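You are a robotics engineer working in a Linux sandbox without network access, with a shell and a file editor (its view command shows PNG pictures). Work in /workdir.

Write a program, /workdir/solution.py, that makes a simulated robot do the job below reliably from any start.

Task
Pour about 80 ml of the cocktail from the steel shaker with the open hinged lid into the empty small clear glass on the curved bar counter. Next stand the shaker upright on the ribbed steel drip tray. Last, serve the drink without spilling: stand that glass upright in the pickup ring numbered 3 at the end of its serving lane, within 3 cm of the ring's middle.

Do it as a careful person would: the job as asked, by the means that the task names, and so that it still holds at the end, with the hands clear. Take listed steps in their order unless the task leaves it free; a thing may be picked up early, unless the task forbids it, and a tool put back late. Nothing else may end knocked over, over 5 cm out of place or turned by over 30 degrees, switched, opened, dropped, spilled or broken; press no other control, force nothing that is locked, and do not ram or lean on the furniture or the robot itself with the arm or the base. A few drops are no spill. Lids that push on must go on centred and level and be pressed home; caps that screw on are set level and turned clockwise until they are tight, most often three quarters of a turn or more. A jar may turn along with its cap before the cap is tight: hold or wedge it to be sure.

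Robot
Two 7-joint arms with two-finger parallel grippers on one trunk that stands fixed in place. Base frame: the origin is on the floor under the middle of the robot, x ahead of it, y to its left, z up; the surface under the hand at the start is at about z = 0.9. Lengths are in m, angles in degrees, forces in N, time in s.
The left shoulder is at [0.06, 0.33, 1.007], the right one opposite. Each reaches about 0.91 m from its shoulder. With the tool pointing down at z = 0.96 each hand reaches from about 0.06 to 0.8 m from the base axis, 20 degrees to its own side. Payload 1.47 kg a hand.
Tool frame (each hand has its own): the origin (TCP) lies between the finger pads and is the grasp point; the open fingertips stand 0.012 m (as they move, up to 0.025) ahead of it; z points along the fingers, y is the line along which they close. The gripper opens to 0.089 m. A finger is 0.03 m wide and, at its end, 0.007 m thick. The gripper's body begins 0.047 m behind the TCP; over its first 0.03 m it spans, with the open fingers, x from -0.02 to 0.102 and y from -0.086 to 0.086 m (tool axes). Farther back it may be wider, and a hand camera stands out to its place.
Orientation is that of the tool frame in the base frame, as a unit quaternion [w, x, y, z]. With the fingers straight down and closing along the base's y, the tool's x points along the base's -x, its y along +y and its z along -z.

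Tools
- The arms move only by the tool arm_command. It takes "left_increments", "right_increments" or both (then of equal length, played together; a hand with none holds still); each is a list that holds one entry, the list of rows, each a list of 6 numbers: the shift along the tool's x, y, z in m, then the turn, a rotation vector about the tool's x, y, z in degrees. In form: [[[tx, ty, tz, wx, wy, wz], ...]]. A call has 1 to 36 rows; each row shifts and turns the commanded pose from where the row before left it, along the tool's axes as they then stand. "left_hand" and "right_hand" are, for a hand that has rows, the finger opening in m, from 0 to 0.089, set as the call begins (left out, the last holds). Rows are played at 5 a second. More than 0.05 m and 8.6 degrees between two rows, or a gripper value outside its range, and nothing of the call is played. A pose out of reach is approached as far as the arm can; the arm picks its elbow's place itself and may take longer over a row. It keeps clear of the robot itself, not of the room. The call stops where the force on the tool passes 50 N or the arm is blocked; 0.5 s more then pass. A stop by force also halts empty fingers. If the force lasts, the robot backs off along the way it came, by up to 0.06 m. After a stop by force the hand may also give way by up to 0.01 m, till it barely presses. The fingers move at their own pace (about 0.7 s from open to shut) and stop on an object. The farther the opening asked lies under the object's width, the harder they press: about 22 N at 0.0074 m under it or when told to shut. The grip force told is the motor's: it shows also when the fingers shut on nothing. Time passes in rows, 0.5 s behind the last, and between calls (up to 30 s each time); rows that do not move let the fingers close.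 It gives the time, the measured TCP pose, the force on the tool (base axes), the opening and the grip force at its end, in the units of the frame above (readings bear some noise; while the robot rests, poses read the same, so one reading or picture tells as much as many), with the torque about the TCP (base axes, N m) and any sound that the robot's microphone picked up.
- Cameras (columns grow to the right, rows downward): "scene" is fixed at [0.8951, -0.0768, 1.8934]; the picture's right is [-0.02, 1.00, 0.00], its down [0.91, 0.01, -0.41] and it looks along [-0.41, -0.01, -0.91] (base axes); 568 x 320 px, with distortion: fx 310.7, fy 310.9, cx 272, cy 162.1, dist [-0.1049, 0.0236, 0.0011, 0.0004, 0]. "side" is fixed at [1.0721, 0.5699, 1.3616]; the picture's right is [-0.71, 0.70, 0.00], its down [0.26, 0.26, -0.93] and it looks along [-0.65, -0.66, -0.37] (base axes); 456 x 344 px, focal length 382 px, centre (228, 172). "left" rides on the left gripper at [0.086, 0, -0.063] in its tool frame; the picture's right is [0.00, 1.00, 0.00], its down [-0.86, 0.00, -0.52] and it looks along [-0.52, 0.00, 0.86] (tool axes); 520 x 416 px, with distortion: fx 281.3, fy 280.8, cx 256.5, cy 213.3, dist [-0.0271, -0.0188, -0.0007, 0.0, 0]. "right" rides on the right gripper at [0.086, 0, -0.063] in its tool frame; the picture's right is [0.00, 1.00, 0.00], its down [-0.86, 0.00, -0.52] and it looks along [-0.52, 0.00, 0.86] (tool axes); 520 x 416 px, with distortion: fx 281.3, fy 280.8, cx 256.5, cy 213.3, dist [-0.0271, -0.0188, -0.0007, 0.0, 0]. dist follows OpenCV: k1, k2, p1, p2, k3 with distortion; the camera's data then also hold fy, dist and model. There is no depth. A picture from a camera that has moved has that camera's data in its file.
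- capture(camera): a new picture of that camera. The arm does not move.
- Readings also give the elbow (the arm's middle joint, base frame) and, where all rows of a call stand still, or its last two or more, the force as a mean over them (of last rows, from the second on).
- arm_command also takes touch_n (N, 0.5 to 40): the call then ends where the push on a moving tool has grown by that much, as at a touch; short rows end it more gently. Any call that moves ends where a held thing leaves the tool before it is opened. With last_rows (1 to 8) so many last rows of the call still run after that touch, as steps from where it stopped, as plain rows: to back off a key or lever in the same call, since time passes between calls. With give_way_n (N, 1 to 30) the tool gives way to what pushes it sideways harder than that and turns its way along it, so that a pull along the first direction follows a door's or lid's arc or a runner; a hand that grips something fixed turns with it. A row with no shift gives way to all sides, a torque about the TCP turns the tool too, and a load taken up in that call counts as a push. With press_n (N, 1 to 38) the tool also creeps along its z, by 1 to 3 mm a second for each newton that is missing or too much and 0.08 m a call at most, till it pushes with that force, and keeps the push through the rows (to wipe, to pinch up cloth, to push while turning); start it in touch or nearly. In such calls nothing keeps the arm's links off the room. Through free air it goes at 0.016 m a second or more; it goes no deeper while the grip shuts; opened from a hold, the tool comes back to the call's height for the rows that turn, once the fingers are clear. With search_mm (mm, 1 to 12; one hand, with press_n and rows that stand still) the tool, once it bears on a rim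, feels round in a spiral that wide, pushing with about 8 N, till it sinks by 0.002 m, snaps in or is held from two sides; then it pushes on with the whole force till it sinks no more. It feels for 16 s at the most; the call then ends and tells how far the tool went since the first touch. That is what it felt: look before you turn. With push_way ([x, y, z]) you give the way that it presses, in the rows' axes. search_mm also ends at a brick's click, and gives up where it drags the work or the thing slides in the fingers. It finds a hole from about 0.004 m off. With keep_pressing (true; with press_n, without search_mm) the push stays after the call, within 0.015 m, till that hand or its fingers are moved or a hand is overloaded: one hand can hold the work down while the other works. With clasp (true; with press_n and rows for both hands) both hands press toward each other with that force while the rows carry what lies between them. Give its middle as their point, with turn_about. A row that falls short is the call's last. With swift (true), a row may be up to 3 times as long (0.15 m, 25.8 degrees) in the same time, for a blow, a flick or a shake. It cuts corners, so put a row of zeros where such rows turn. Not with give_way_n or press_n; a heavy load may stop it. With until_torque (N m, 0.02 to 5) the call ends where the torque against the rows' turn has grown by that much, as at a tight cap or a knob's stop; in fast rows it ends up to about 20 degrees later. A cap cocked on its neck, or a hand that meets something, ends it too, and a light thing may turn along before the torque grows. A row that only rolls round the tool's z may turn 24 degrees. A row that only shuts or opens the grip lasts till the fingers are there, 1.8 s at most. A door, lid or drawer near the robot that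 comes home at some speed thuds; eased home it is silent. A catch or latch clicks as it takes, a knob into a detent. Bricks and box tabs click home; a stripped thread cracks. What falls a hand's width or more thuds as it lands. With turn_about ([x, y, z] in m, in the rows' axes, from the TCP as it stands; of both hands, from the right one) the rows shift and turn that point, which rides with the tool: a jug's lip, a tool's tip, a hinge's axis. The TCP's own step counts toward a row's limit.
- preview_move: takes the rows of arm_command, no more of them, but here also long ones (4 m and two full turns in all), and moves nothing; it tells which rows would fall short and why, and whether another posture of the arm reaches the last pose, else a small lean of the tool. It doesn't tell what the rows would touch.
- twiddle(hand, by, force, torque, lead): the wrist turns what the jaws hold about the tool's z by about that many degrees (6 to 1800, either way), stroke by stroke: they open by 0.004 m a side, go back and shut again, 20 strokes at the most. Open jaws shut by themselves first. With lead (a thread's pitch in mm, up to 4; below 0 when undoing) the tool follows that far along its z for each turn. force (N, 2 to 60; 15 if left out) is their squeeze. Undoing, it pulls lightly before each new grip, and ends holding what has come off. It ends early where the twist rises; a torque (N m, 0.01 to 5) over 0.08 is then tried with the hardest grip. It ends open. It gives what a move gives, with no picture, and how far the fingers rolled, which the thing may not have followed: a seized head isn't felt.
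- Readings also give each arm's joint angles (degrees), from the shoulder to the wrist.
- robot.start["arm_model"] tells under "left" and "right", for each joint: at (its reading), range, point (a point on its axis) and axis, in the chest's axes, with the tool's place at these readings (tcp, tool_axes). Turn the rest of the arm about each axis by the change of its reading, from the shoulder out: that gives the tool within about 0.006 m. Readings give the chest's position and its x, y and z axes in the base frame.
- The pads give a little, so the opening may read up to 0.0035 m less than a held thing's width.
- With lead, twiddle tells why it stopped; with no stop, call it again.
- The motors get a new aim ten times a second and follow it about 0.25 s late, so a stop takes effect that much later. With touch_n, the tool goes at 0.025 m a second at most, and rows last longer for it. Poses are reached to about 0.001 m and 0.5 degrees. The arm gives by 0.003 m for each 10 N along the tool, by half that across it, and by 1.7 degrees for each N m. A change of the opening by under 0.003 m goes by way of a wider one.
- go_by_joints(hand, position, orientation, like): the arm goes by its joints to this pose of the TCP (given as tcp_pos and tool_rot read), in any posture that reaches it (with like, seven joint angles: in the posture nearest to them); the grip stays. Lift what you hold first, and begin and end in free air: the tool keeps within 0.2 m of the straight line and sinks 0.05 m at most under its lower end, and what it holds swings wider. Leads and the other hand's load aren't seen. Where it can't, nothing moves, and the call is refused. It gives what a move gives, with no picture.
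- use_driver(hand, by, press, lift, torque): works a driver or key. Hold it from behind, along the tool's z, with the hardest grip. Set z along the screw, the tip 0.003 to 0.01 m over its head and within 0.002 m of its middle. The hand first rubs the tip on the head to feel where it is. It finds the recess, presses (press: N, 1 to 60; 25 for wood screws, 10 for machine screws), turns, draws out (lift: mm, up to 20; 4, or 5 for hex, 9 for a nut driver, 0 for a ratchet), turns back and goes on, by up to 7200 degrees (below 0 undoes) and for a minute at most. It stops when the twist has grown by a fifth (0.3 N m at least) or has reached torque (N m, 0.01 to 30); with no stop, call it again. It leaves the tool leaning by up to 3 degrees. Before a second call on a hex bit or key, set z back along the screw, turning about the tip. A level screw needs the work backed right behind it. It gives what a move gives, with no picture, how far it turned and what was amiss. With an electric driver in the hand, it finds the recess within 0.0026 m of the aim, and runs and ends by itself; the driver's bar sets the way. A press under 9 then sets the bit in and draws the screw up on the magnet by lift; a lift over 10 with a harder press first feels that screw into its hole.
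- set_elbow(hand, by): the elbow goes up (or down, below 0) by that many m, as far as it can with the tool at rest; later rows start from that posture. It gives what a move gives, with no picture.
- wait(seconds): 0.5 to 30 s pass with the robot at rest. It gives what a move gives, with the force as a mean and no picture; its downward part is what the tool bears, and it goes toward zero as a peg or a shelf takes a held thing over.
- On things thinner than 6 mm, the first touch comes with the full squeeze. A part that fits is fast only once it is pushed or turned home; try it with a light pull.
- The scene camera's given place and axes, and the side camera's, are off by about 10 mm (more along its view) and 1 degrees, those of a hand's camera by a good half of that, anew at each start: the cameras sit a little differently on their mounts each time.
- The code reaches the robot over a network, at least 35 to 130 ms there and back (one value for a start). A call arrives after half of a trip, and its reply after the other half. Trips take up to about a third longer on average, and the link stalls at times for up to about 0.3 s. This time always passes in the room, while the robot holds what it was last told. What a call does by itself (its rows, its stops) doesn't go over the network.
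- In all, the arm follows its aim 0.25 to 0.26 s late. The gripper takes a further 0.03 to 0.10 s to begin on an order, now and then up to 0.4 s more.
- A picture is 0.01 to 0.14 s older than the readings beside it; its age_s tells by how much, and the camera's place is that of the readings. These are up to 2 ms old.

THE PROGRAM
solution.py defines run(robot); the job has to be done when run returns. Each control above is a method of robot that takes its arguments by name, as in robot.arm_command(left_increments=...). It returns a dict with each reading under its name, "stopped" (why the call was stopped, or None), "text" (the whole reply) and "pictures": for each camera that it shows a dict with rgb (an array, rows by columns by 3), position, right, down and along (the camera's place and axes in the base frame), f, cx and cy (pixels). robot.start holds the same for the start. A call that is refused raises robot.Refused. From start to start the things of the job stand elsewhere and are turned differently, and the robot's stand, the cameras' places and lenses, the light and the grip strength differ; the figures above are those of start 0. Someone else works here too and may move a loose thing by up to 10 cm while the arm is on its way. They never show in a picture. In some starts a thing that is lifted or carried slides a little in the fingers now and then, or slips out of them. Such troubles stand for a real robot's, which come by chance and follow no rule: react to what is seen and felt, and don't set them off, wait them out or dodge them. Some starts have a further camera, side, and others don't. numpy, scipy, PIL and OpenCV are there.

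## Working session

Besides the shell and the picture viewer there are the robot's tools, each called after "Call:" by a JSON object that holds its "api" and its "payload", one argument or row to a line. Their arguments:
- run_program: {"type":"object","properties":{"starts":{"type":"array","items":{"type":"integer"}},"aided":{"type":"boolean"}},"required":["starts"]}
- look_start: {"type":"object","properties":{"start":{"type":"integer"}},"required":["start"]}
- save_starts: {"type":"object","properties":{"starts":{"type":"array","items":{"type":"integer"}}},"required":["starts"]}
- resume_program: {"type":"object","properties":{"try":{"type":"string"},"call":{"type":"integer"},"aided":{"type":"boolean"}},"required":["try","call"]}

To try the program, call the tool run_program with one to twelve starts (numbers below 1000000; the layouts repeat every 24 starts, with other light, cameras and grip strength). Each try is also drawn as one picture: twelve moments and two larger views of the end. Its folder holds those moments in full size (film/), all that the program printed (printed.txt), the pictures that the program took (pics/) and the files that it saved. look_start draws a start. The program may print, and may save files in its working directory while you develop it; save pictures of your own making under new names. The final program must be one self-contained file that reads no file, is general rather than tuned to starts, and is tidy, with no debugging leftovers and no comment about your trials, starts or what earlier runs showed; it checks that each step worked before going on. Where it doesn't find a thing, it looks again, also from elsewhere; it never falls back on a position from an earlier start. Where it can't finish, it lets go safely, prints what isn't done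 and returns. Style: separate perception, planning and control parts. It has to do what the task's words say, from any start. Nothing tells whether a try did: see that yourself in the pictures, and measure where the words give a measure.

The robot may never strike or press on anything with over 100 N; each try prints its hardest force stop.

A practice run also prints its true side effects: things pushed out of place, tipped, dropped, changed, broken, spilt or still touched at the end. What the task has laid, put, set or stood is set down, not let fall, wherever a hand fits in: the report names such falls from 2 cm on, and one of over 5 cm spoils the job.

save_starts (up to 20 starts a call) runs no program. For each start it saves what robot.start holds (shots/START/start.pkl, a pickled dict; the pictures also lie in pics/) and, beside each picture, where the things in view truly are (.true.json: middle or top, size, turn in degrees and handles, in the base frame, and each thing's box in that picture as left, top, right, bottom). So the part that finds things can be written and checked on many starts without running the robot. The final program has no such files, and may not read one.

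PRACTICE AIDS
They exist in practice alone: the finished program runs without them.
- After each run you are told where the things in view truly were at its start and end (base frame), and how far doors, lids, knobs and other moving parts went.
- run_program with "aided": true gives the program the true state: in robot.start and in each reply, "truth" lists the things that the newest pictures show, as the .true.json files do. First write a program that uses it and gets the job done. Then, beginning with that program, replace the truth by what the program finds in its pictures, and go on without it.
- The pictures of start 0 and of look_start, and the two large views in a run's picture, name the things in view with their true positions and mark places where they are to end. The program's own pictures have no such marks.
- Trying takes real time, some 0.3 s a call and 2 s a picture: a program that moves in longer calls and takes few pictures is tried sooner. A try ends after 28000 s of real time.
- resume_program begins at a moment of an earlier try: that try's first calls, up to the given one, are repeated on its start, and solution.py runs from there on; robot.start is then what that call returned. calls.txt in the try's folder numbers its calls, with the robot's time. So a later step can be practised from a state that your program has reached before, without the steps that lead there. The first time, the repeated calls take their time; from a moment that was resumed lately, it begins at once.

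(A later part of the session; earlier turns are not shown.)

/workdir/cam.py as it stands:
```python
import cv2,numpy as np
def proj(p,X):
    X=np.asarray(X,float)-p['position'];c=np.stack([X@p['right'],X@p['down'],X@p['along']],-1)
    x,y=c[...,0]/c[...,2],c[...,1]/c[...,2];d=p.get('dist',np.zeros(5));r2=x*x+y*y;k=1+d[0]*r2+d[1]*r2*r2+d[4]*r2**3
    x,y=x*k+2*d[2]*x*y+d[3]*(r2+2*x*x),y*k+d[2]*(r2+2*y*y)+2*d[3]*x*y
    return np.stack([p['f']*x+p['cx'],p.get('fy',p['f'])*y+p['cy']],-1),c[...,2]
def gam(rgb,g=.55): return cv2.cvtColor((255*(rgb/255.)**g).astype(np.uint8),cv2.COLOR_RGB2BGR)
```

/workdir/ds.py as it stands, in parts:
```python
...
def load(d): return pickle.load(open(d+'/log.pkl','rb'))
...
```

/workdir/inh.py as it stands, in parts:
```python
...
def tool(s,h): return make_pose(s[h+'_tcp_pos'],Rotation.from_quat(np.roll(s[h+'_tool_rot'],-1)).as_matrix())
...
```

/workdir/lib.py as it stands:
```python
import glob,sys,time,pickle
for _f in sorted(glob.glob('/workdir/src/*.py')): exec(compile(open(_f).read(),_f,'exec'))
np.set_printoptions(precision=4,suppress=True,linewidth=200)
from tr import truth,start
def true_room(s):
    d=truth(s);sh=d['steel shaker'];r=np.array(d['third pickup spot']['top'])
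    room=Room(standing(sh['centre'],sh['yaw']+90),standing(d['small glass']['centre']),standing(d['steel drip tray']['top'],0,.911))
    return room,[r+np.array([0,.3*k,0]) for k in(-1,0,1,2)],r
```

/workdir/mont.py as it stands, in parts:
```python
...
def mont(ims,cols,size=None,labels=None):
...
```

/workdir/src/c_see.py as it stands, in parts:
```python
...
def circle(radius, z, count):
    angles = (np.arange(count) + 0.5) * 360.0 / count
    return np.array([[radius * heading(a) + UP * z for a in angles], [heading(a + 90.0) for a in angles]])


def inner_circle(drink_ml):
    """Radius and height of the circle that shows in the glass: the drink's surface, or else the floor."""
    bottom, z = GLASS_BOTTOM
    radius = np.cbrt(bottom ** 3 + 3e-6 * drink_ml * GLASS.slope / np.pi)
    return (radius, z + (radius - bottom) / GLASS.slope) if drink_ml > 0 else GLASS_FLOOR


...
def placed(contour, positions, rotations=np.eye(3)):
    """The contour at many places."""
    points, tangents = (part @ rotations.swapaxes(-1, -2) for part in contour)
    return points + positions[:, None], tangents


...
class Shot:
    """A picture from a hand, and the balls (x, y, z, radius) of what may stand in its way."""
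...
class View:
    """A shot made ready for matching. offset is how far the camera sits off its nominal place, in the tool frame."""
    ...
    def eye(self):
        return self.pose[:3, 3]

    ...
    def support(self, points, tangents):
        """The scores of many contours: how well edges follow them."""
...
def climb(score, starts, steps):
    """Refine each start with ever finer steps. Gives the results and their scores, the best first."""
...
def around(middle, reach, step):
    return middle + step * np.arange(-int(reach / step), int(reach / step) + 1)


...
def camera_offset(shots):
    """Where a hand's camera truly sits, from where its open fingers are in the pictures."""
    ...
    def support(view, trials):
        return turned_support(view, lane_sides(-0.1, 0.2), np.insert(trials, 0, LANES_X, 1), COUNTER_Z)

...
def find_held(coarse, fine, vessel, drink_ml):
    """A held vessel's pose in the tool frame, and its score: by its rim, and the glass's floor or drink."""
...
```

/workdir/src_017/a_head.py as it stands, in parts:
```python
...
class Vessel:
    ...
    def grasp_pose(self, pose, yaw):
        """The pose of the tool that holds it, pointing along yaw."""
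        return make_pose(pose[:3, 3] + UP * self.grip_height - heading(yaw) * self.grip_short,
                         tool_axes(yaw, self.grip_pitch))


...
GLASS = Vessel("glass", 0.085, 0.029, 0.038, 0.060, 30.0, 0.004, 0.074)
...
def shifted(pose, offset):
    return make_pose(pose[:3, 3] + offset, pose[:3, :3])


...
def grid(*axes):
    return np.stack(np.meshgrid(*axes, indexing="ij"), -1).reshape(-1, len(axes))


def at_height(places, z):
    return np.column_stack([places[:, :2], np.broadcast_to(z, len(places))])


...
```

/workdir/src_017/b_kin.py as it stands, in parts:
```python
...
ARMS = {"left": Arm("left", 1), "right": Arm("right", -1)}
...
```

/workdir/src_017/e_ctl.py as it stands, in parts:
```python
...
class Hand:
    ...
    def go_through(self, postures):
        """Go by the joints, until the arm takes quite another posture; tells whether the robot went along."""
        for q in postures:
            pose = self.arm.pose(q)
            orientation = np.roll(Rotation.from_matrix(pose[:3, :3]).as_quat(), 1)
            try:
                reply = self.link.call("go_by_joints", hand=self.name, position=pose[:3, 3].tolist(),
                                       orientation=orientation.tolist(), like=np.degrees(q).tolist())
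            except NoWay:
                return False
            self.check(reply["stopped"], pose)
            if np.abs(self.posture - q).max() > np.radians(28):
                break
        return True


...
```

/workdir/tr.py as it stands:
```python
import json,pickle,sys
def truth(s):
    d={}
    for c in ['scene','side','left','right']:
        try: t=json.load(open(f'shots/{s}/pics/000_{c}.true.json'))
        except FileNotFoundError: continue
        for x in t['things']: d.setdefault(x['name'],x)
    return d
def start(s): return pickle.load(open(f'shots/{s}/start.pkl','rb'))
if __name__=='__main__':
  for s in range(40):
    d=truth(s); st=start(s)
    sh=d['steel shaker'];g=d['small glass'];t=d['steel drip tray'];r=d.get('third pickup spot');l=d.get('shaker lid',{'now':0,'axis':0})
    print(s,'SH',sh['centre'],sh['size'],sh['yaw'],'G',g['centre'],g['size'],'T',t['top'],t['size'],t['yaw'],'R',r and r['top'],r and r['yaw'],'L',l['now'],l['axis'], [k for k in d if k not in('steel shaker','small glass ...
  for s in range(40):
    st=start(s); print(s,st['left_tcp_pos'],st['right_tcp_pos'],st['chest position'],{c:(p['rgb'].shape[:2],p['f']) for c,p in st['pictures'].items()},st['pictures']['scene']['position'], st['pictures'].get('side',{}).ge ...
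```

```bash
cd /workdir; cat > amt2.py <<'E'
"""poured amount from pics/ of a final-build run"""
from lib import *
import json,os
from PIL import Image
def pic(p):
    j=json.load(open(p[:-4]+'.json'));j['rgb']=np.array(Image.open(p).convert('RGB'));return j
def allshots(d):
    out=[]
    for p in sorted(glob.glob(d+'/pics/*.png')):
        n,h=os.path.basename(p)[:-4].split('_')
        if h in ARMS: out.append((int(n),Shot(h,pic(p),np.zeros((0,4)))))
    return out
if __name__=='__main__':
  for d in sorted(glob.glob(sys.argv[1])):
    S=allshots(d);off={h:camera_offset([s for i,s in S if s.hand==h][:4]) for h in ARMS};out=[];A=np.arange(50,120,.5)
    for i,s in S[-8:]:
        c,f=View(s,off[s.hand],3.),View(s,off[s.hand])
        if not (.965<f.tool[2,3]<1.0): continue
        G,sc=find_held(c,f,GLASS,80);P=f.tool@G
        if sc<.15: continue
        rim=circle(.038,.085,80);T,_=climb(lambda t:f.support(*placed(rim,P[:3,3]+t,P[:3,:3])),np.zeros((1,3)),[.0005]*3);P=shifted(P,T[0]);sh=grid(*[around(0.,.0041,.0005)]*2)
        prof=np.array([f.support(*placed(circle(*inner_circle(a),60),P[:3,3]+at_height(sh,0.),P[:3,:3])).max() for a in A]);out.append('%d:%.0f(%.2f)'%(i,A[prof.argmax()],prof.max()))
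    print(d.split('start')[1],open(d+'/printed.txt').read().strip().split('\n')[-1],'held',*out,flush=True)
E
OMP_NUM_THREADS=1 python amt2.py 'runs/018_*'; for s in 314 320; do echo == $s; cat runs/018_start$s/calls.txt | tr '\n' ';' | sed 's/arm_command/A/g;s/go_by_joints/J/g;s/capture/C/g;s/ s / /g'; echo; ls runs/018_start$s/pics | grep png | tr '\n' ' '; done
```

```text
312 Done: 77 ml served. held 181:80(0.96) 184:84(0.70)
313 Done: 79 ml served. held 174:77(1.03) 177:77(0.89)
314 Done: 80 ml served. held 184:76(0.87) 188:72(0.81)
315 Done: 77 ml served. held 158:70(0.62) 162:80(0.82)
316 Done: 79 ml served. held 154:77(0.93) 157:78(0.85)
317 Done: 77 ml served. held 182:75(0.71) 186:76(0.80)
318 Done: 82 ml served. held 178:81(0.84) 182:82(0.89)
319 Done: 77 ml served. held 179:78(0.97) 183:78(0.87)
320 Done: 79 ml served. held 274:80(0.74) 277:80(0.72)
321 Done: 77 ml served. held 165:78(0.99) 168:78(0.86)
322 Done: 77 ml served. held 190:77(0.81) 193:78(0.81)
323 Done: 78 ml served. held 209:76(1.01) 212:77(0.93)
== 314
1 2.2 J;2 3.4 J;3 4.6 J;4 5.8 J;5 7.8 J;6 9.0 J;7 10.7 J;8 12.1 J;9 13.5 J;10 14.9 J;11 16.3 J;12 16.4 C;13 18.1 J;14 18.1 C;15 19.6 J;16 19.7 C;17 21.1 J;18 22.9 J;19 24.2 J;20 26.0 J;21 26.1 C;22 28.5 J;23 28.6 C;24 30.0 J;25 30.1 C;26 61.4 J;27 62.8 J;28 64.3 J;29 65.7 J;30 65.8 C;31 71.1 A;32 71.2 C;33 74.9 A;34 75.0 C;35 78.8 A;36 78.9 C;37 82.7 A;38 82.8 C;39 87.0 A;40 87.1 C;41 92.0 A;42 92.1 C;43 96.7 A;44 98.5 A;45 100.4 A;46 100.5 C;47 106.6 J;48 108.7 J;49 110.2 J;50 111.5 J;51 111.6 C;52 113.6 A;53 116.9 A;54 147.5 wait;55 178.1 wait;56 178.2 C;57 179.7 C;58 185.6 A;59 185.7 C;60 186.1 C;61 191.2 A;62 192.6 A;63 199.2 wait;64 224.8 wait;65 224.9 C;66 225.2 C;67 228.3 A;68 229.7 A;69 236.3 wait;70 261.9 wait;71 261.9 C;72 262.3 C;73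 265.3 A;74 272.1 wait;75 297.7 wait;76 297.8 C;77 298.1 C;78 300.9 A;79 307.5 wait;80 333.1 wait;81 333.1 C;82 333.4 C;83 336.3 A;84 342.9 wait;85 368.4 wait;86 368.5 C;87 373.6 A;88 378.3 A;89 378.4 C;90 384.1 J;91 386.2 J;92 388.2 J;93 389.5 J;94 390.9 J;95 390.9 C;96 393.2 A;97 410.2 A;98 410.2 C;99 411.6 C;100 415.2 A;101 417.0 A;102 420.2 A;103 423.4 A;104 423.5 C;105 427.9 J;106 429.3 J;107 430.8 J;108 433.0 J;109 434.6 J;110 435.9 J;111 436.0 C;112 438.9 A;113 439.0 C;114 442.5 A;115 442.6 C;116 446.0 A;117 446.1 C;118 449.5 A;119 449.6 C;120 453.3 A;121 453.4 C;122 457.3 A;123 457.4 C;124 461.1 A;125 461.2 C;126 465.6 A;127 467.6 A;128 469.6 A;129 469.7 C;130 476.6 A;131 479.2 A;132 479.3 C;133 485.7 A;134 487.5 A;135 490.3 A;136 493.6 A;137 493.7 C;138 497.0 J;139 497.1 C;140 499.8 A;141 499.9 C;142 503.5 A;143 503.6 C;144 507.0 A;145 507.1 C;146 510.6 A;147 510.7 C;148 514.6 A;149 514.7 C;150 518.5 A;151 518.6 C;152 522.3 A;153 522.4 C;154 526.9 A;155 528.7 A;156 530.7 A;157 530.8 C;158 537.7 A;159 544.6 A;160 544.6 C;161 552.3 A;162 554.1 A;163 556.9 A;164 560.6 A;165 560.7 C;166 562.6 J;167 564.6 J;
000_left.png 000_right.png 000_scene.png 000_side.png 014_left.png 017_left.png 019_left.png 025_right.png 027_right.png 030_right.png 036_right.png 039_right.png 041_right.png 044_right.png 046_right.png 049_right.png 051_right.png 057_right.png 063_left.png 071_right.png 072_left.png 074_left.png 075_right.png 082_left.png 083_right.png 089_left.png 090_right.png 095_left.png 096_right.png 101_left.png 102_right.png 107_left.png 110_right.png 117_left.png 121_right.png 122_left.png 127_right.png 135_left.png 137_left.png 139_left.png 141_left.png 143_left.png 145_left.png 148_left.png 150_left.png 154_left.png 157_left.png 163_left.png 165_left.png 167_left.png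 169_left.png 171_left.png 173_left.png 176_left.png 178_left.png 180_left.png 184_left.png 188_left.png 193_left.png == 320
1 2.2 J;2 3.5 J;3 4.8 J;4 6.1 J;5 7.7 J;6 9.1 J;7 10.7 J;8 12.2 J;9 13.6 J;10 15.1 J;11 16.5 J;12 16.7 C;13 18.4 J;14 18.6 C;15 20.2 J;16 20.4 C;17 21.9 J;18 23.2 J;19 24.6 J;20 25.8 J;21 25.9 C;22 28.4 J;23 28.5 C;24 31.0 J;25 31.1 C;26 63.2 J;27 64.7 J;28 66.2 J;29 66.3 C;30 70.2 A;31 70.3 C;32 73.8 A;33 74.0 C;34 77.5 A;35 77.6 C;36 81.2 A;37 81.3 C;38 84.9 A;39 85.1 C;40 89.0 A;41 89.1 C;42 93.1 A;43 93.2 C;44 97.9 A;45 99.9 A;46 102.0 A;47 102.1 C;48 105.6 A;49 119.0 A;50 119.1 C;51 123.2 A;52 125.1 A;53 128.0 A;54 131.7 A;55 131.8 C;56 138.4 J;57 139.6 J;58 140.9 J;59 142.8 J;60 144.3 J;61 145.8 J;62 146.0 C;63 152.7 A;64 152.9 C;65 156.5 A;66 156.7 C;67 160.5 A;68 160.7 C;69 164.6 A;70 164.8 C;71 168.9 A;72 169.1 C;73 174.1 A;74 174.2 C;75 178.7 A;76 180.6 A;77 182.6 A;78 182.8 C;79 189.9 J;80 191.3 J;81 192.9 J;82 194.5 J;83 194.6 C;84 196.7 A;85 199.8 A;86 199.9 C;87 202.7 A;88 204.5 A;89 207.8 A;90 210.9 A;91 211.0 C;92 229.4 J;93 231.7 J;94 233.9 J;95 235.4 J;96 237.3 J;97 238.8 J;98 238.9 C;99 242.2 A;100 242.4 C;101 245.8 A;102 246.0 C;103 249.6 A;104 249.8 C;105 253.5 A;106 253.6 C;107 257.3 A;108 257.5 C;109 261.5 A;110 261.7 C;111 265.7 A;112 265.9 C;113 270.6 A;114 272.5 A;115 274.5 A;116 274.7 C;117 278.3 A;118 281.6 A;119 281.7 C;120 286.0 A;121 287.9 A;122 290.7 A;123 294.4 A;124 294.6 C;125 302.0 J;126 303.3 J;127 304.6 J;128 306.6 J;129 306.7 C;130 314.2 A;131 314.4 C;132 317.9 A;133 318.1 C;134 321.8 A;135 322.0 C;136 326.0 A;137 326.1 C;138 330.3 A;139 330.4 C;140 335.6 A;141 335.8 C;142 340.3 A;143 342.3 A;144 344.4 A;145 344.6 C;146 352.0 J;147 353.3 J;148 355.5 J;149 357.0 J;150 358.4 J;151 358.5 C;152 360.5 A;153 377.1 A;154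 407.7 wait;155 438.4 wait;156 438.5 C;157 440.3 C;158 446.4 A;159 446.6 C;160 447.0 C;161 452.1 A;162 453.6 A;163 460.2 wait;164 485.9 wait;165 486.0 C;166 486.4 C;167 489.3 A;168 496.0 wait;169 521.6 wait;170 521.8 C;171 522.2 C;172 525.0 A;173 531.7 wait;174 557.3 wait;175 557.5 C;176 557.9 C;177 560.9 A;178 567.5 wait;179 593.2 wait;180 593.3 C;181 593.7 C;182 596.6 A;183 603.2 wait;184 628.9 wait;185 629.0 C;186 629.4 C;187 632.2 A;188 638.9 wait;189 664.5 wait;190 664.7 C;191 669.8 A;192 674.7 A;193 674.9 C;194 679.9 J;195 680.1 C;196 682.3 A;197 688.8 A;198 689.0 C;199 690.4 C;200 694.4 A;201 696.2 A;202 699.4 A;203 702.7 A;204 702.9 C;205 706.4 J;206 707.9 J;207 710.0 J;208 712.0 J;209 713.3 J;210 715.4 J;211 717.1 J;212 718.5 J;213 719.9 J;214 721.3 J;215 721.4 C;216 724.4 A;217 724.6 C;218 728.2 A;219 728.3 C;220 731.9 A;221 732.0 C;222 735.7 A;223 735.8 C;224 739.6 A;225 739.8 C;226 743.9 A;227 744.0 C;228 748.0 A;229 748.1 C;230 753.0 A;231 755.1 A;232 757.2 A;233 757.3 C;234 764.1 A;235 773.1 A;236 773.2 C;237 781.7 A;238 783.6 A;239 786.4 A;240 790.1 A;241 790.2 C;242 792.3 J;243 794.5 J;
000_left.png 000_right.png 000_scene.png 000_side.png 014_left.png 017_left.png 019_left.png 025_right.png 027_right.png 030_right.png 035_right.png 038_right.png 040_right.png 043_right.png 045_right.png 048_right.png 050_right.png 053_right.png 058_right.png 063_right.png 069_right.png 078_left.png 080_left.png 083_left.png 085_left.png 087_left.png 090_left.png 092_left.png 097_left.png 103_right.png 106_left.png 113_left.png 121_left.png 124_left.png 126_left.png 128_left.png 130_left.png 133_left.png 135_left.png 137_left.png 142_left.png 145_left.png 151_left.png 157_left.png 159_left.png 161_left.png 164_left.png 166_left.png 168_left.png 170_left.png 175_left.png 182_right.png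 189_left.png 190_right.png 192_right.png 193_left.png 199_right.png 200_left.png 205_right.png 206_left.png 211_right.png 212_left.png 217_right.png 218_left.png 223_right.png 224_left.png 229_right.png 232_left.png 234_right.png 237_left.png 238_right.png 244_left.png 255_left.png 257_left.png 259_left.png 261_left.png 263_left.png 265_left.png 268_left.png 270_left.png 274_left.png 277_left.png 283_left.png 
```

View /workdir/runs/018_start314/film.png

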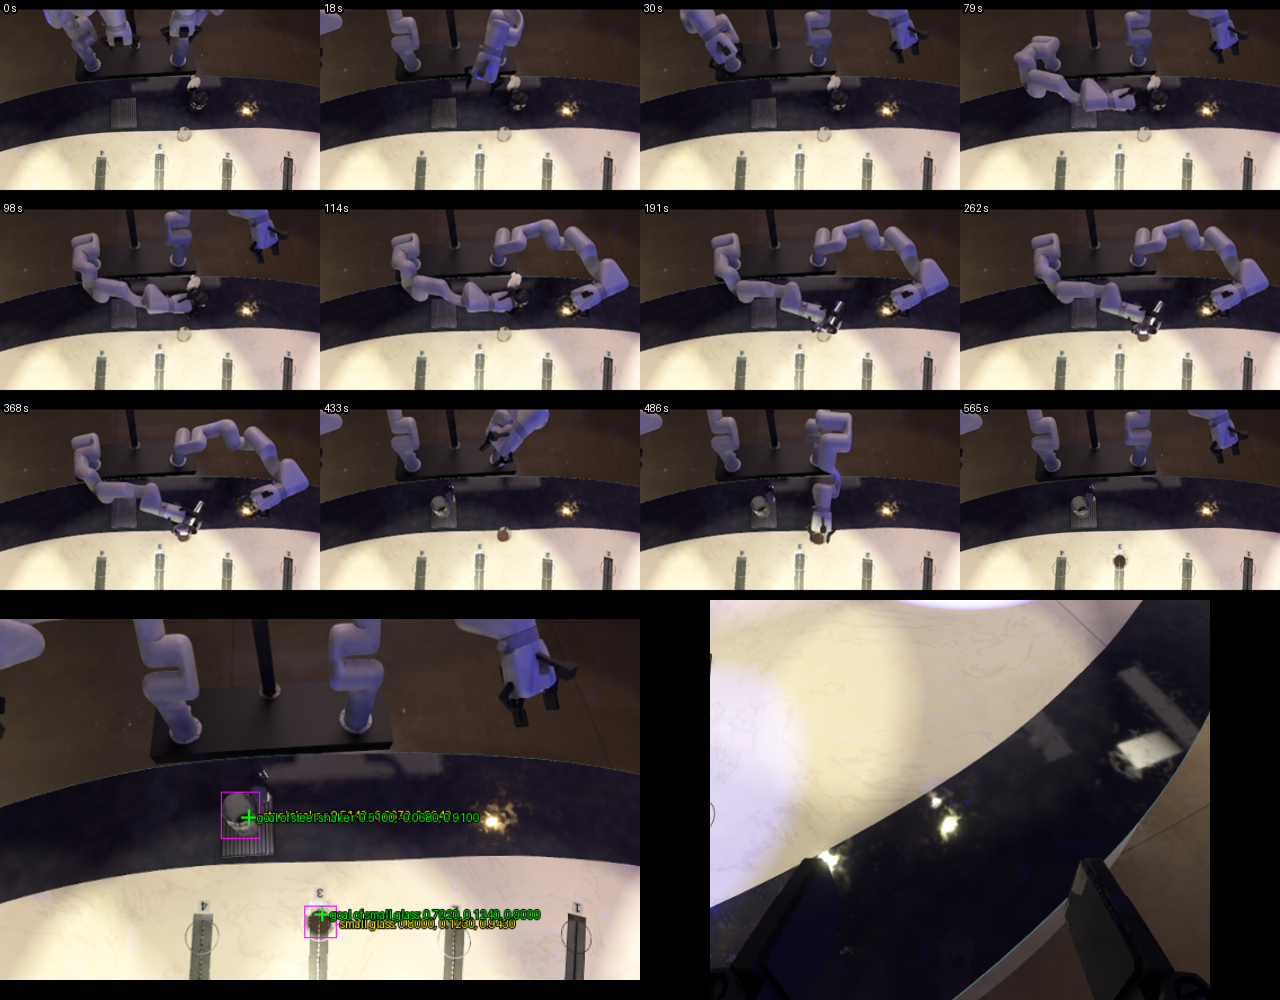

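```bash
cd /workdir && cat > q9.py <<'E'
from amt2 import *
from cam import gam;from mont import *
ims=[];lab=[]
for d,v,ml,ids in eval(sys.argv[1]):
    S=allshots('runs/'+d);off={h:camera_offset([s for i,s in S if s.hand==h][:4]) for h in ARMS};S=dict(S)
    for i in ids:
        s=S[i];c,f=View(s,off[s.hand],3.),View(s,off[s.hand]);G,sc=find_held(c,f,v,ml);P=f.tool@G
        pr=np.linalg.inv(v.grasp_pose(np.eye(4),0.));print(d,i,'score %.2f foot'%sc,P[:3,3],'tool',f.tool[:3,3],'slid %.1f mm lean %.1f'%(1000*(G[:3,3]-pr[:3,3])@pr[:3,2],np.degrees(np.arccos(P[2,2]))))
        ims.append(gam(f.rgb).copy());lab.append('%s %d'%(d[-3:],i))
cv2.imwrite('v/a.png',mont(ims,2 if len(ims)<5 else 3,labels=lab))
E
OMP_NUM_THREADS=1 python q9.py "[('018_start314',GLASS,78,[154,157]),('018_start320',SHAKER,0,[97,106])]"
```

```text
018_start314 154 score 0.50 foot [0.6745 0.2648 0.928 ] tool [0.6727 0.2645 0.989 ] slid -1.0 mm lean 0.4
018_start314 157 score 0.32 foot [0.6885 0.2347 0.8969] tool [0.7002 0.2341 0.9887] slid -31.8 mm lean 2.4
018_start320 97 score 0.47 foot [0.9333 0.1698 0.9273] tool [0.9326 0.1718 1.0285] slid -1.2 mm lean 1.1
018_start320 106 score 0.39 foot [0.9162 0.1191 0.902 ] tool [0.916  0.1215 1.0334] slid -31.3 mm lean 0.8
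```

View /workdir/v/a.png

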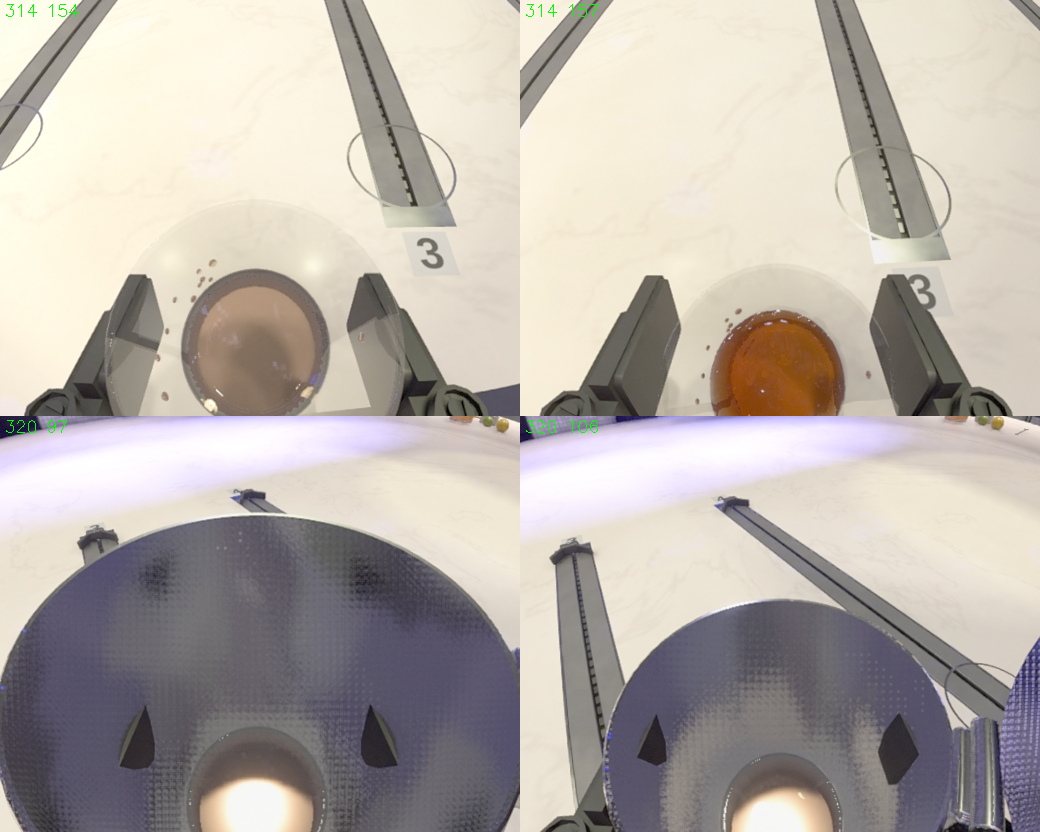

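Call:
{"api": "run_program", "payload": {
  "starts": [324,325,326,327,328,329,330,331,332,333,334,335],
  "aided": false
}}

```text
start 324: the program ran to its end; ended at 585 s after 161 calls; force stops 0; side effects: none; picture: runs/019_start324/film.png
truly, at the start (base frame, m): steel shaker middle [0.793, -0.012, 0.983], turned 22.0 degrees; small glass middle [0.775, -0.267, 0.943], turned -102.0 degrees; steel drip tray top [0.612, -0.21, 0.91], turned -90.0 degrees; third pickup spot top [0.792, 0.074, 0.9], turned 174.0 degrees; shaker lid middle [0.767, 0.054, 1.112], turned to 115.2 degrees (shut 0.0, open 120.0); steel drip tray middle [0.612, -0.21, 0.905], turned -90.0 degrees
truly, at the end (base frame, m): steel shaker middle [0.611, -0.206, 0.994], turned -22.0 degrees; small glass middle [0.798, 0.07, 0.943], turned -45.0 degrees; steel drip tray top [0.612, -0.21, 0.91], turned -90.0 degrees; third pickup spot top [0.792, 0.074, 0.9], turned 174.0 degrees
truly, parts that move: shaker lid turns from 0 (shut) to 120 (open) degrees: 115.2 at the start, 113 to 117.1 on the way, 113.8 at the end
Done: 77 ml served.

start 325: the program ran to its end; ended at 604 s after 144 calls; force stops 0; side effects: none; picture: runs/019_start325/film.png
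truly, at the start (base frame, m): steel shaker middle [0.427, 0.145, 0.983], turned -110.0 degrees; small glass middle [0.734, 0.068, 0.943], turned -117.0 degrees; steel drip tray top [0.51, -0.209, 0.91], turned -90.0 degrees; third pickup spot top [0.792, 0.274, 0.9], turned 174.0 degrees; shaker lid middle [0.494, 0.121, 1.112], turned to 115.2 degrees (shut 0.0, open 120.0); steel drip tray middle [0.51, -0.209, 0.905], turned -90.0 degrees
truly, at the end (base frame, m): steel shaker middle [0.513, -0.203, 0.994], turned -112.0 degrees; small glass middle [0.8, 0.274, 0.943], turned -100.0 degrees; steel drip tray top [0.51, -0.209, 0.91], turned -90.0 degrees; third pickup spot top [0.792, 0.274, 0.9], turned 174.0 degrees
truly, parts that move: shaker lid turns from 0 (shut) to 120 (open) degrees: 115.2 at the start, 110 to 116.8 on the way, 110.4 at the end
Done: 78 ml served.

start 326: the program ran to its end; ended at 526 s after 144 calls; force stops 0; side effects: none; picture: runs/019_start326/film.png
truly, at the start (base frame, m): steel shaker middle [0.405, -0.044, 0.983], turned 83.0 degrees; small glass middle [0.777, 0.001, 0.943], turned 170.0 degrees; steel drip tray top [0.51, -0.291, 0.91], turned -90.0 degrees; third pickup spot top [0.792, 0.124, 0.9], turned 174.0 degrees; shaker lid middle [0.335, -0.035, 1.112], turned to 115.2 degrees (shut 0.0, open 120.0)
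truly, at the end (base frame, m): steel shaker middle [0.508, -0.29, 0.994], turned 100.0 degrees; small glass middle [0.803, 0.121, 0.943], turned 179.0 degrees; steel drip tray top [0.51, -0.291, 0.91], turned -90.0 degrees; third pickup spot top [0.792, 0.124, 0.9], turned 174.0 degrees; shaker lid middle [0.44, -0.301, 1.124], turned to 112.5 degrees (shut 0.0, open 120.0)
truly, parts that move: shaker lid turns from 0 (shut) to 120 (open) degrees: 115.2 at the start, 112 to 117 on the way, 112.5 at the end
Done: 79 ml served.

start 327: the program ran to its end; ended at 488 s after 131 calls; force stops 0; side effects: none; picture: runs/019_start327/film.png
truly, at the start (base frame, m): steel shaker middle [0.537, 0.175, 0.983], turned 0.0 degrees; small glass middle [0.728, -0.081, 0.943], turned -144.0 degrees; steel drip tray top [0.51, -0.274, 0.91], turned -90.0 degrees; third pickup spot top [0.792, 0.124, 0.9], turned 174.0 degrees; shaker lid middle [0.537, 0.246, 1.112], turned to 115.2 degrees (shut 0.0, open 120.0); steel drip tray middle [0.51, -0.274, 0.905], turned -90.0 degrees
truly, at the end (base frame, m): steel shaker middle [0.511, -0.269, 0.994], turned -78.0 degrees; small glass middle [0.801, 0.126, 0.943], turned -122.0 degrees; steel drip tray top [0.51, -0.274, 0.91], turned -90.0 degrees; third pickup spot top [0.792, 0.124, 0.9], turned 174.0 degrees; shaker lid middle [0.58, -0.253, 1.123], turned to 115.1 degrees (shut 0.0, open 120.0)
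truly, parts that move: shaker lid turns from 0 (shut) to 120 (open) degrees: 115.2 at the start, 114.2 to 116.8 on the way, 115.1 at the end
Done: 77 ml served.

start 328: the program ran to its end; ended at 568 s after 147 calls; force stops 0; side effects: none; picture: runs/019_start328/film.png
truly, at the start (base frame, m): steel shaker middle [0.618, 0.337, 0.983], turned -59.0 degrees; small glass middle [0.833, 0.161, 0.943], turned -155.0 degrees; steel drip tray top [0.46, -0.105, 0.91], turned -90.0 degrees; third pickup spot top [0.742, 0.324, 0.9], turned 174.0 degrees; steel drip tray middle [0.46, -0.105, 0.905], turned -90.0 degrees; shaker lid middle [0.679, 0.374, 1.112], turned to 115.2 degrees (shut 0.0, open 120.0)
truly, at the end (base frame, m): steel shaker middle [0.461, -0.102, 0.994], turned -150.0 degrees; small glass middle [0.751, 0.323, 0.943], turned -143.0 degrees; steel drip tray top [0.46, -0.105, 0.91], turned -90.0 degrees; third pickup spot top [0.742, 0.324, 0.9], turned 174.0 degrees
truly, parts that move: shaker lid turns from 0 (shut) to 120 (open) degrees: 115.2 at the start, 115.2 to 116.9 on the way, 116.9 at the end
Done: 77 ml served.

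start 329: the program ran to its end; ended at 519 s after 139 calls; force stops 0; side effects: none; picture: runs/019_start329/film.png
truly, at the start (base frame, m): steel shaker middle [0.532, 0.064, 0.983], turned 142.0 degrees; small glass middle [0.583, -0.365, 0.943], turned 68.0 degrees; steel drip tray top [0.377, -0.21, 0.91], turned -90.0 degrees; third pickup spot top [0.792, 0.074, 0.9], turned 174.0 degrees; shaker lid middle [0.489, 0.008, 1.112], turned to 115.2 degrees (shut 0.0, open 120.0); steel drip tray middle [0.377, -0.21, 0.905], turned -90.0 degrees
truly, at the end (base frame, m): steel shaker middle [0.376, -0.209, 0.994], turned 145.0 degrees; small glass middle [0.797, 0.073, 0.943], turned 112.0 degrees; steel drip tray top [0.377, -0.21, 0.91], turned -90.0 degrees; third pickup spot top [0.792, 0.074, 0.9], turned 174.0 degrees; shaker lid middle [0.336, -0.267, 1.124], turned to 113.9 degrees (shut 0.0, open 120.0)
truly, parts that move: shaker lid turns from 0 (shut) to 120 (open) degrees: 115.2 at the start, 113.4 to 117.2 on the way, 113.9 at the end
Done: 79 ml served.

start 330: the program ran to its end; ended at 716 s after 197 calls; force stops 0; side effects: none; picture: runs/019_start330/film.png
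truly, at the start (base frame, m): steel shaker middle [0.485, -0.02, 0.983], turned -62.0 degrees; small glass middle [0.889, -0.244, 0.943], turned 147.0 degrees; steel drip tray top [0.51, -0.299, 0.91], turned -90.0 degrees; third pickup spot top [0.792, 0.074, 0.9], turned 174.0 degrees; shaker lid middle [0.547, 0.014, 1.112], turned to 115.2 degrees (shut 0.0, open 120.0); steel drip tray middle [0.51, -0.299, 0.905], turned -90.0 degrees
truly, at the end (base frame, m): steel shaker middle [0.509, -0.292, 0.994], turned -158.0 degrees; small glass middle [0.798, 0.075, 0.943], turned -154.0 degrees; steel drip tray top [0.51, -0.299, 0.91], turned -90.0 degrees; third pickup spot top [0.792, 0.074, 0.9], turned 174.0 degrees; shaker lid middle [0.536, -0.359, 1.122], turned to 116.6 degrees (shut 0.0, open 120.0)
truly, parts that move: shaker lid turns from 0 (shut) to 120 (open) degrees: 115.2 at the start, 115.2 to 120 on the way, 116.6 at the end
Setback: the shaker has slid in the fingers.
Done: 80 ml served.

start 331: the program ran to its end; ended at 624 s after 169 calls; force stops 0; side effects: none; picture: runs/019_start331/film.png
truly, at the start (base frame, m): steel shaker middle [0.415, 0.298, 0.983], turned -176.0 degrees; small glass middle [0.708, -0.092, 0.943], turned 163.0 degrees; steel drip tray top [0.454, -0.16, 0.91], turned -90.0 degrees; third pickup spot top [0.792, 0.124, 0.9], turned 174.0 degrees; shaker lid middle [0.419, 0.224, 1.11], turned to 119.9 degrees (shut 0.0, open 120.0); steel drip tray middle [0.454, -0.16, 0.905], turned -90.0 degrees
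truly, at the end (base frame, m): steel shaker middle [0.449, -0.161, 0.994], turned -129.0 degrees; small glass middle [0.795, 0.121, 0.943], turned -179.0 degrees; steel drip tray top [0.454, -0.16, 0.91], turned -90.0 degrees; third pickup spot top [0.792, 0.124, 0.9], turned 174.0 degrees
truly, parts that move: shaker lid turns from 0 (shut) to 120 (open) degrees: 119.9 at the start, 119.9 to 120 on the way, 120 at the end
Done: 77 ml served.

start 332: the program ran to its end; ended at 509 s after 142 calls; force stops 0; side effects: none; picture: runs/019_start332/film.png
truly, at the start (base frame, m): steel shaker middle [0.722, -0.085, 0.983], turned 156.0 degrees; small glass middle [0.74, -0.275, 0.943], turned 127.0 degrees; steel drip tray top [0.51, -0.285, 0.91], turned -90.0 degrees; third pickup spot top [0.792, 0.124, 0.9], turned 174.0 degrees; shaker lid middle [0.693, -0.15, 1.112], turned to 115.2 degrees (shut 0.0, open 120.0)
truly, at the end (base frame, m): steel shaker middle [0.511, -0.278, 0.994], turned 133.0 degrees; small glass middle [0.798, 0.126, 0.943], turned -145.0 degrees; steel drip tray top [0.51, -0.285, 0.91], turned -90.0 degrees; third pickup spot top [0.792, 0.124, 0.9], turned 174.0 degrees; shaker lid middle [0.461, -0.325, 1.124], turned to 113.1 degrees (shut 0.0, open 120.0)
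truly, parts that move: shaker lid turns from 0 (shut) to 120 (open) degrees: 115.2 at the start, 112.7 to 116.9 on the way, 113.1 at the end
Done: 79 ml served.

start 333: the program ran to its end; ended at 564 s after 164 calls; force stops 0; side effects: none; picture: runs/019_start333/film.png
truly, at the start (base frame, m): steel shaker middle [0.641, 0.167, 0.983], turned 136.0 degrees; small glass middle [0.884, -0.15, 0.943], turned 119.0 degrees; steel drip tray top [0.51, -0.282, 0.91], turned -90.0 degrees; third pickup spot top [0.792, 0.074, 0.9], turned 174.0 degrees; shaker lid middle [0.592, 0.116, 1.112], turned to 115.2 degrees (shut 0.0, open 120.0); steel drip tray middle [0.51, -0.282, 0.905], turned -90.0 degrees
truly, at the end (base frame, m): steel shaker middle [0.511, -0.28, 0.994], turned 108.0 degrees; small glass middle [0.798, 0.074, 0.943], turned 141.0 degrees; steel drip tray top [0.51, -0.282, 0.91], turned -90.0 degrees; third pickup spot top [0.792, 0.074, 0.9], turned 174.0 degrees; shaker lid middle [0.445, -0.301, 1.124], turned to 113.5 degrees (shut 0.0, open 120.0)
truly, parts that move: shaker lid turns from 0 (shut) to 120 (open) degrees: 115.2 at the start, 113.2 to 117.1 on the way, 113.5 at the end
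Done: 77 ml served.

start 334: the program ran to its end; ended at 451 s after 126 calls; force stops 0; side effects: none; picture: runs/019_start334/film.png
truly, at the start (base frame, m): steel shaker middle [0.559, 0.106, 0.983], turned -94.0 degrees; small glass middle [0.907, -0.173, 0.943], turned -101.0 degrees; steel drip tray top [0.691, -0.31, 0.91], turned -90.0 degrees; third pickup spot top [0.792, -0.026, 0.9], turned 174.0 degrees; shaker lid middle [0.63, 0.101, 1.112], turned to 115.2 degrees (shut 0.0, open 120.0)
truly, at the end (base frame, m): steel shaker middle [0.687, -0.31, 0.994], turned -112.0 degrees; small glass middle [0.794, -0.028, 0.943], turned -81.0 degrees; steel drip tray top [0.691, -0.31, 0.91], turned -90.0 degrees; third pickup spot top [0.792, -0.026, 0.9], turned 174.0 degrees
truly, parts that move: shaker lid turns from 0 (shut) to 120 (open) degrees: 115.2 at the start, 114.9 to 116.9 on the way, 116 at the end
Done: 79 ml served.

start 335: the program ran to its end; ended at 581 s after 148 calls; force stops 0; side effects: none; picture: runs/019_start335/film.png
truly, at the start (base frame, m): steel shaker middle [0.701, 0.093, 0.983], turned -171.0 degrees; small glass middle [0.493, -0.011, 0.943], turned -55.0 degrees; steel drip tray top [0.473, -0.16, 0.91], turned -90.0 degrees; third pickup spot top [0.792, 0.124, 0.9], turned 174.0 degrees; steel drip tray middle [0.473, -0.16, 0.905], turned -90.0 degrees; shaker lid middle [0.712, 0.023, 1.112], turned to 115.2 degrees (shut 0.0, open 120.0)
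truly, at the end (base frame, m): steel shaker middle [0.474, -0.157, 0.994], turned 179.0 degrees; small glass middle [0.792, 0.119, 0.943], turned -53.0 degrees; steel drip tray top [0.473, -0.16, 0.91], turned -90.0 degrees; third pickup spot top [0.792, 0.124, 0.9], turned 174.0 degrees; shaker lid middle [0.472, -0.225, 1.124], turned to 111.5 degrees (shut 0.0, open 120.0)
truly, parts that move: shaker lid turns from 0 (shut) to 120 (open) degrees: 115.2 at the start, 111 to 116.8 on the way, 111.5 at the end
Setback: the glass has slid in the fingers.
Done: 80 ml served.
```

```bash
cd /workdir; OMP_NUM_THREADS=1 python amt2.py 'runs/019_*'; python - <<'E'
import cv2,glob,numpy as np
for k,r in enumerate(('018','019')):
    ims=[]
    for d in sorted(glob.glob('runs/%s_*'%r)):
        im=cv2.imread(d+'/film.png')[620:980,0:640];im=cv2.resize(im,(533,300),interpolation=cv2.INTER_AREA)
        cv2.putText(im,d[-3:],(5,20),0,.7,(0,255,0),2);ims.append(im)
    cv2.imwrite('v/end%s.png'%r,np.vstack([np.hstack(ims[i:i+3]) for i in range(0,12,3)]))
E
cmp solution.py final_a.txt && cmp solution.py runs/019_start335/solution.py && echo same
```

```text
324 Done: 77 ml served. held 180:80(0.77) 184:77(0.73)
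325 Done: 78 ml served. held 160:76(0.83) 164:76(0.76)
326 Done: 79 ml served. held 160:80(1.01) 163:74(0.96)
327 Done: 77 ml served. held 145:78(0.83) 148:78(0.86)
328 Done: 77 ml served. held 163:76(0.97) 167:82(0.67)
329 Done: 79 ml served. held 153:76(0.60) 157:77(0.75)
330 Done: 80 ml served. held 219:78(0.82) 223:78(0.92)
331 Done: 77 ml served. held 189:78(1.03) 193:78(0.97)
332 Done: 79 ml served. held 156:81(1.03) 160:80(0.89)
333 Done: 77 ml served. held 183:77(1.00) 187:78(0.91)
334 Done: 79 ml served. held 138:78(0.85) 141:76(0.81)
335 Done: 80 ml served. held 162:70(0.54) 166:82(0.87) 167:82(0.85)
same
```

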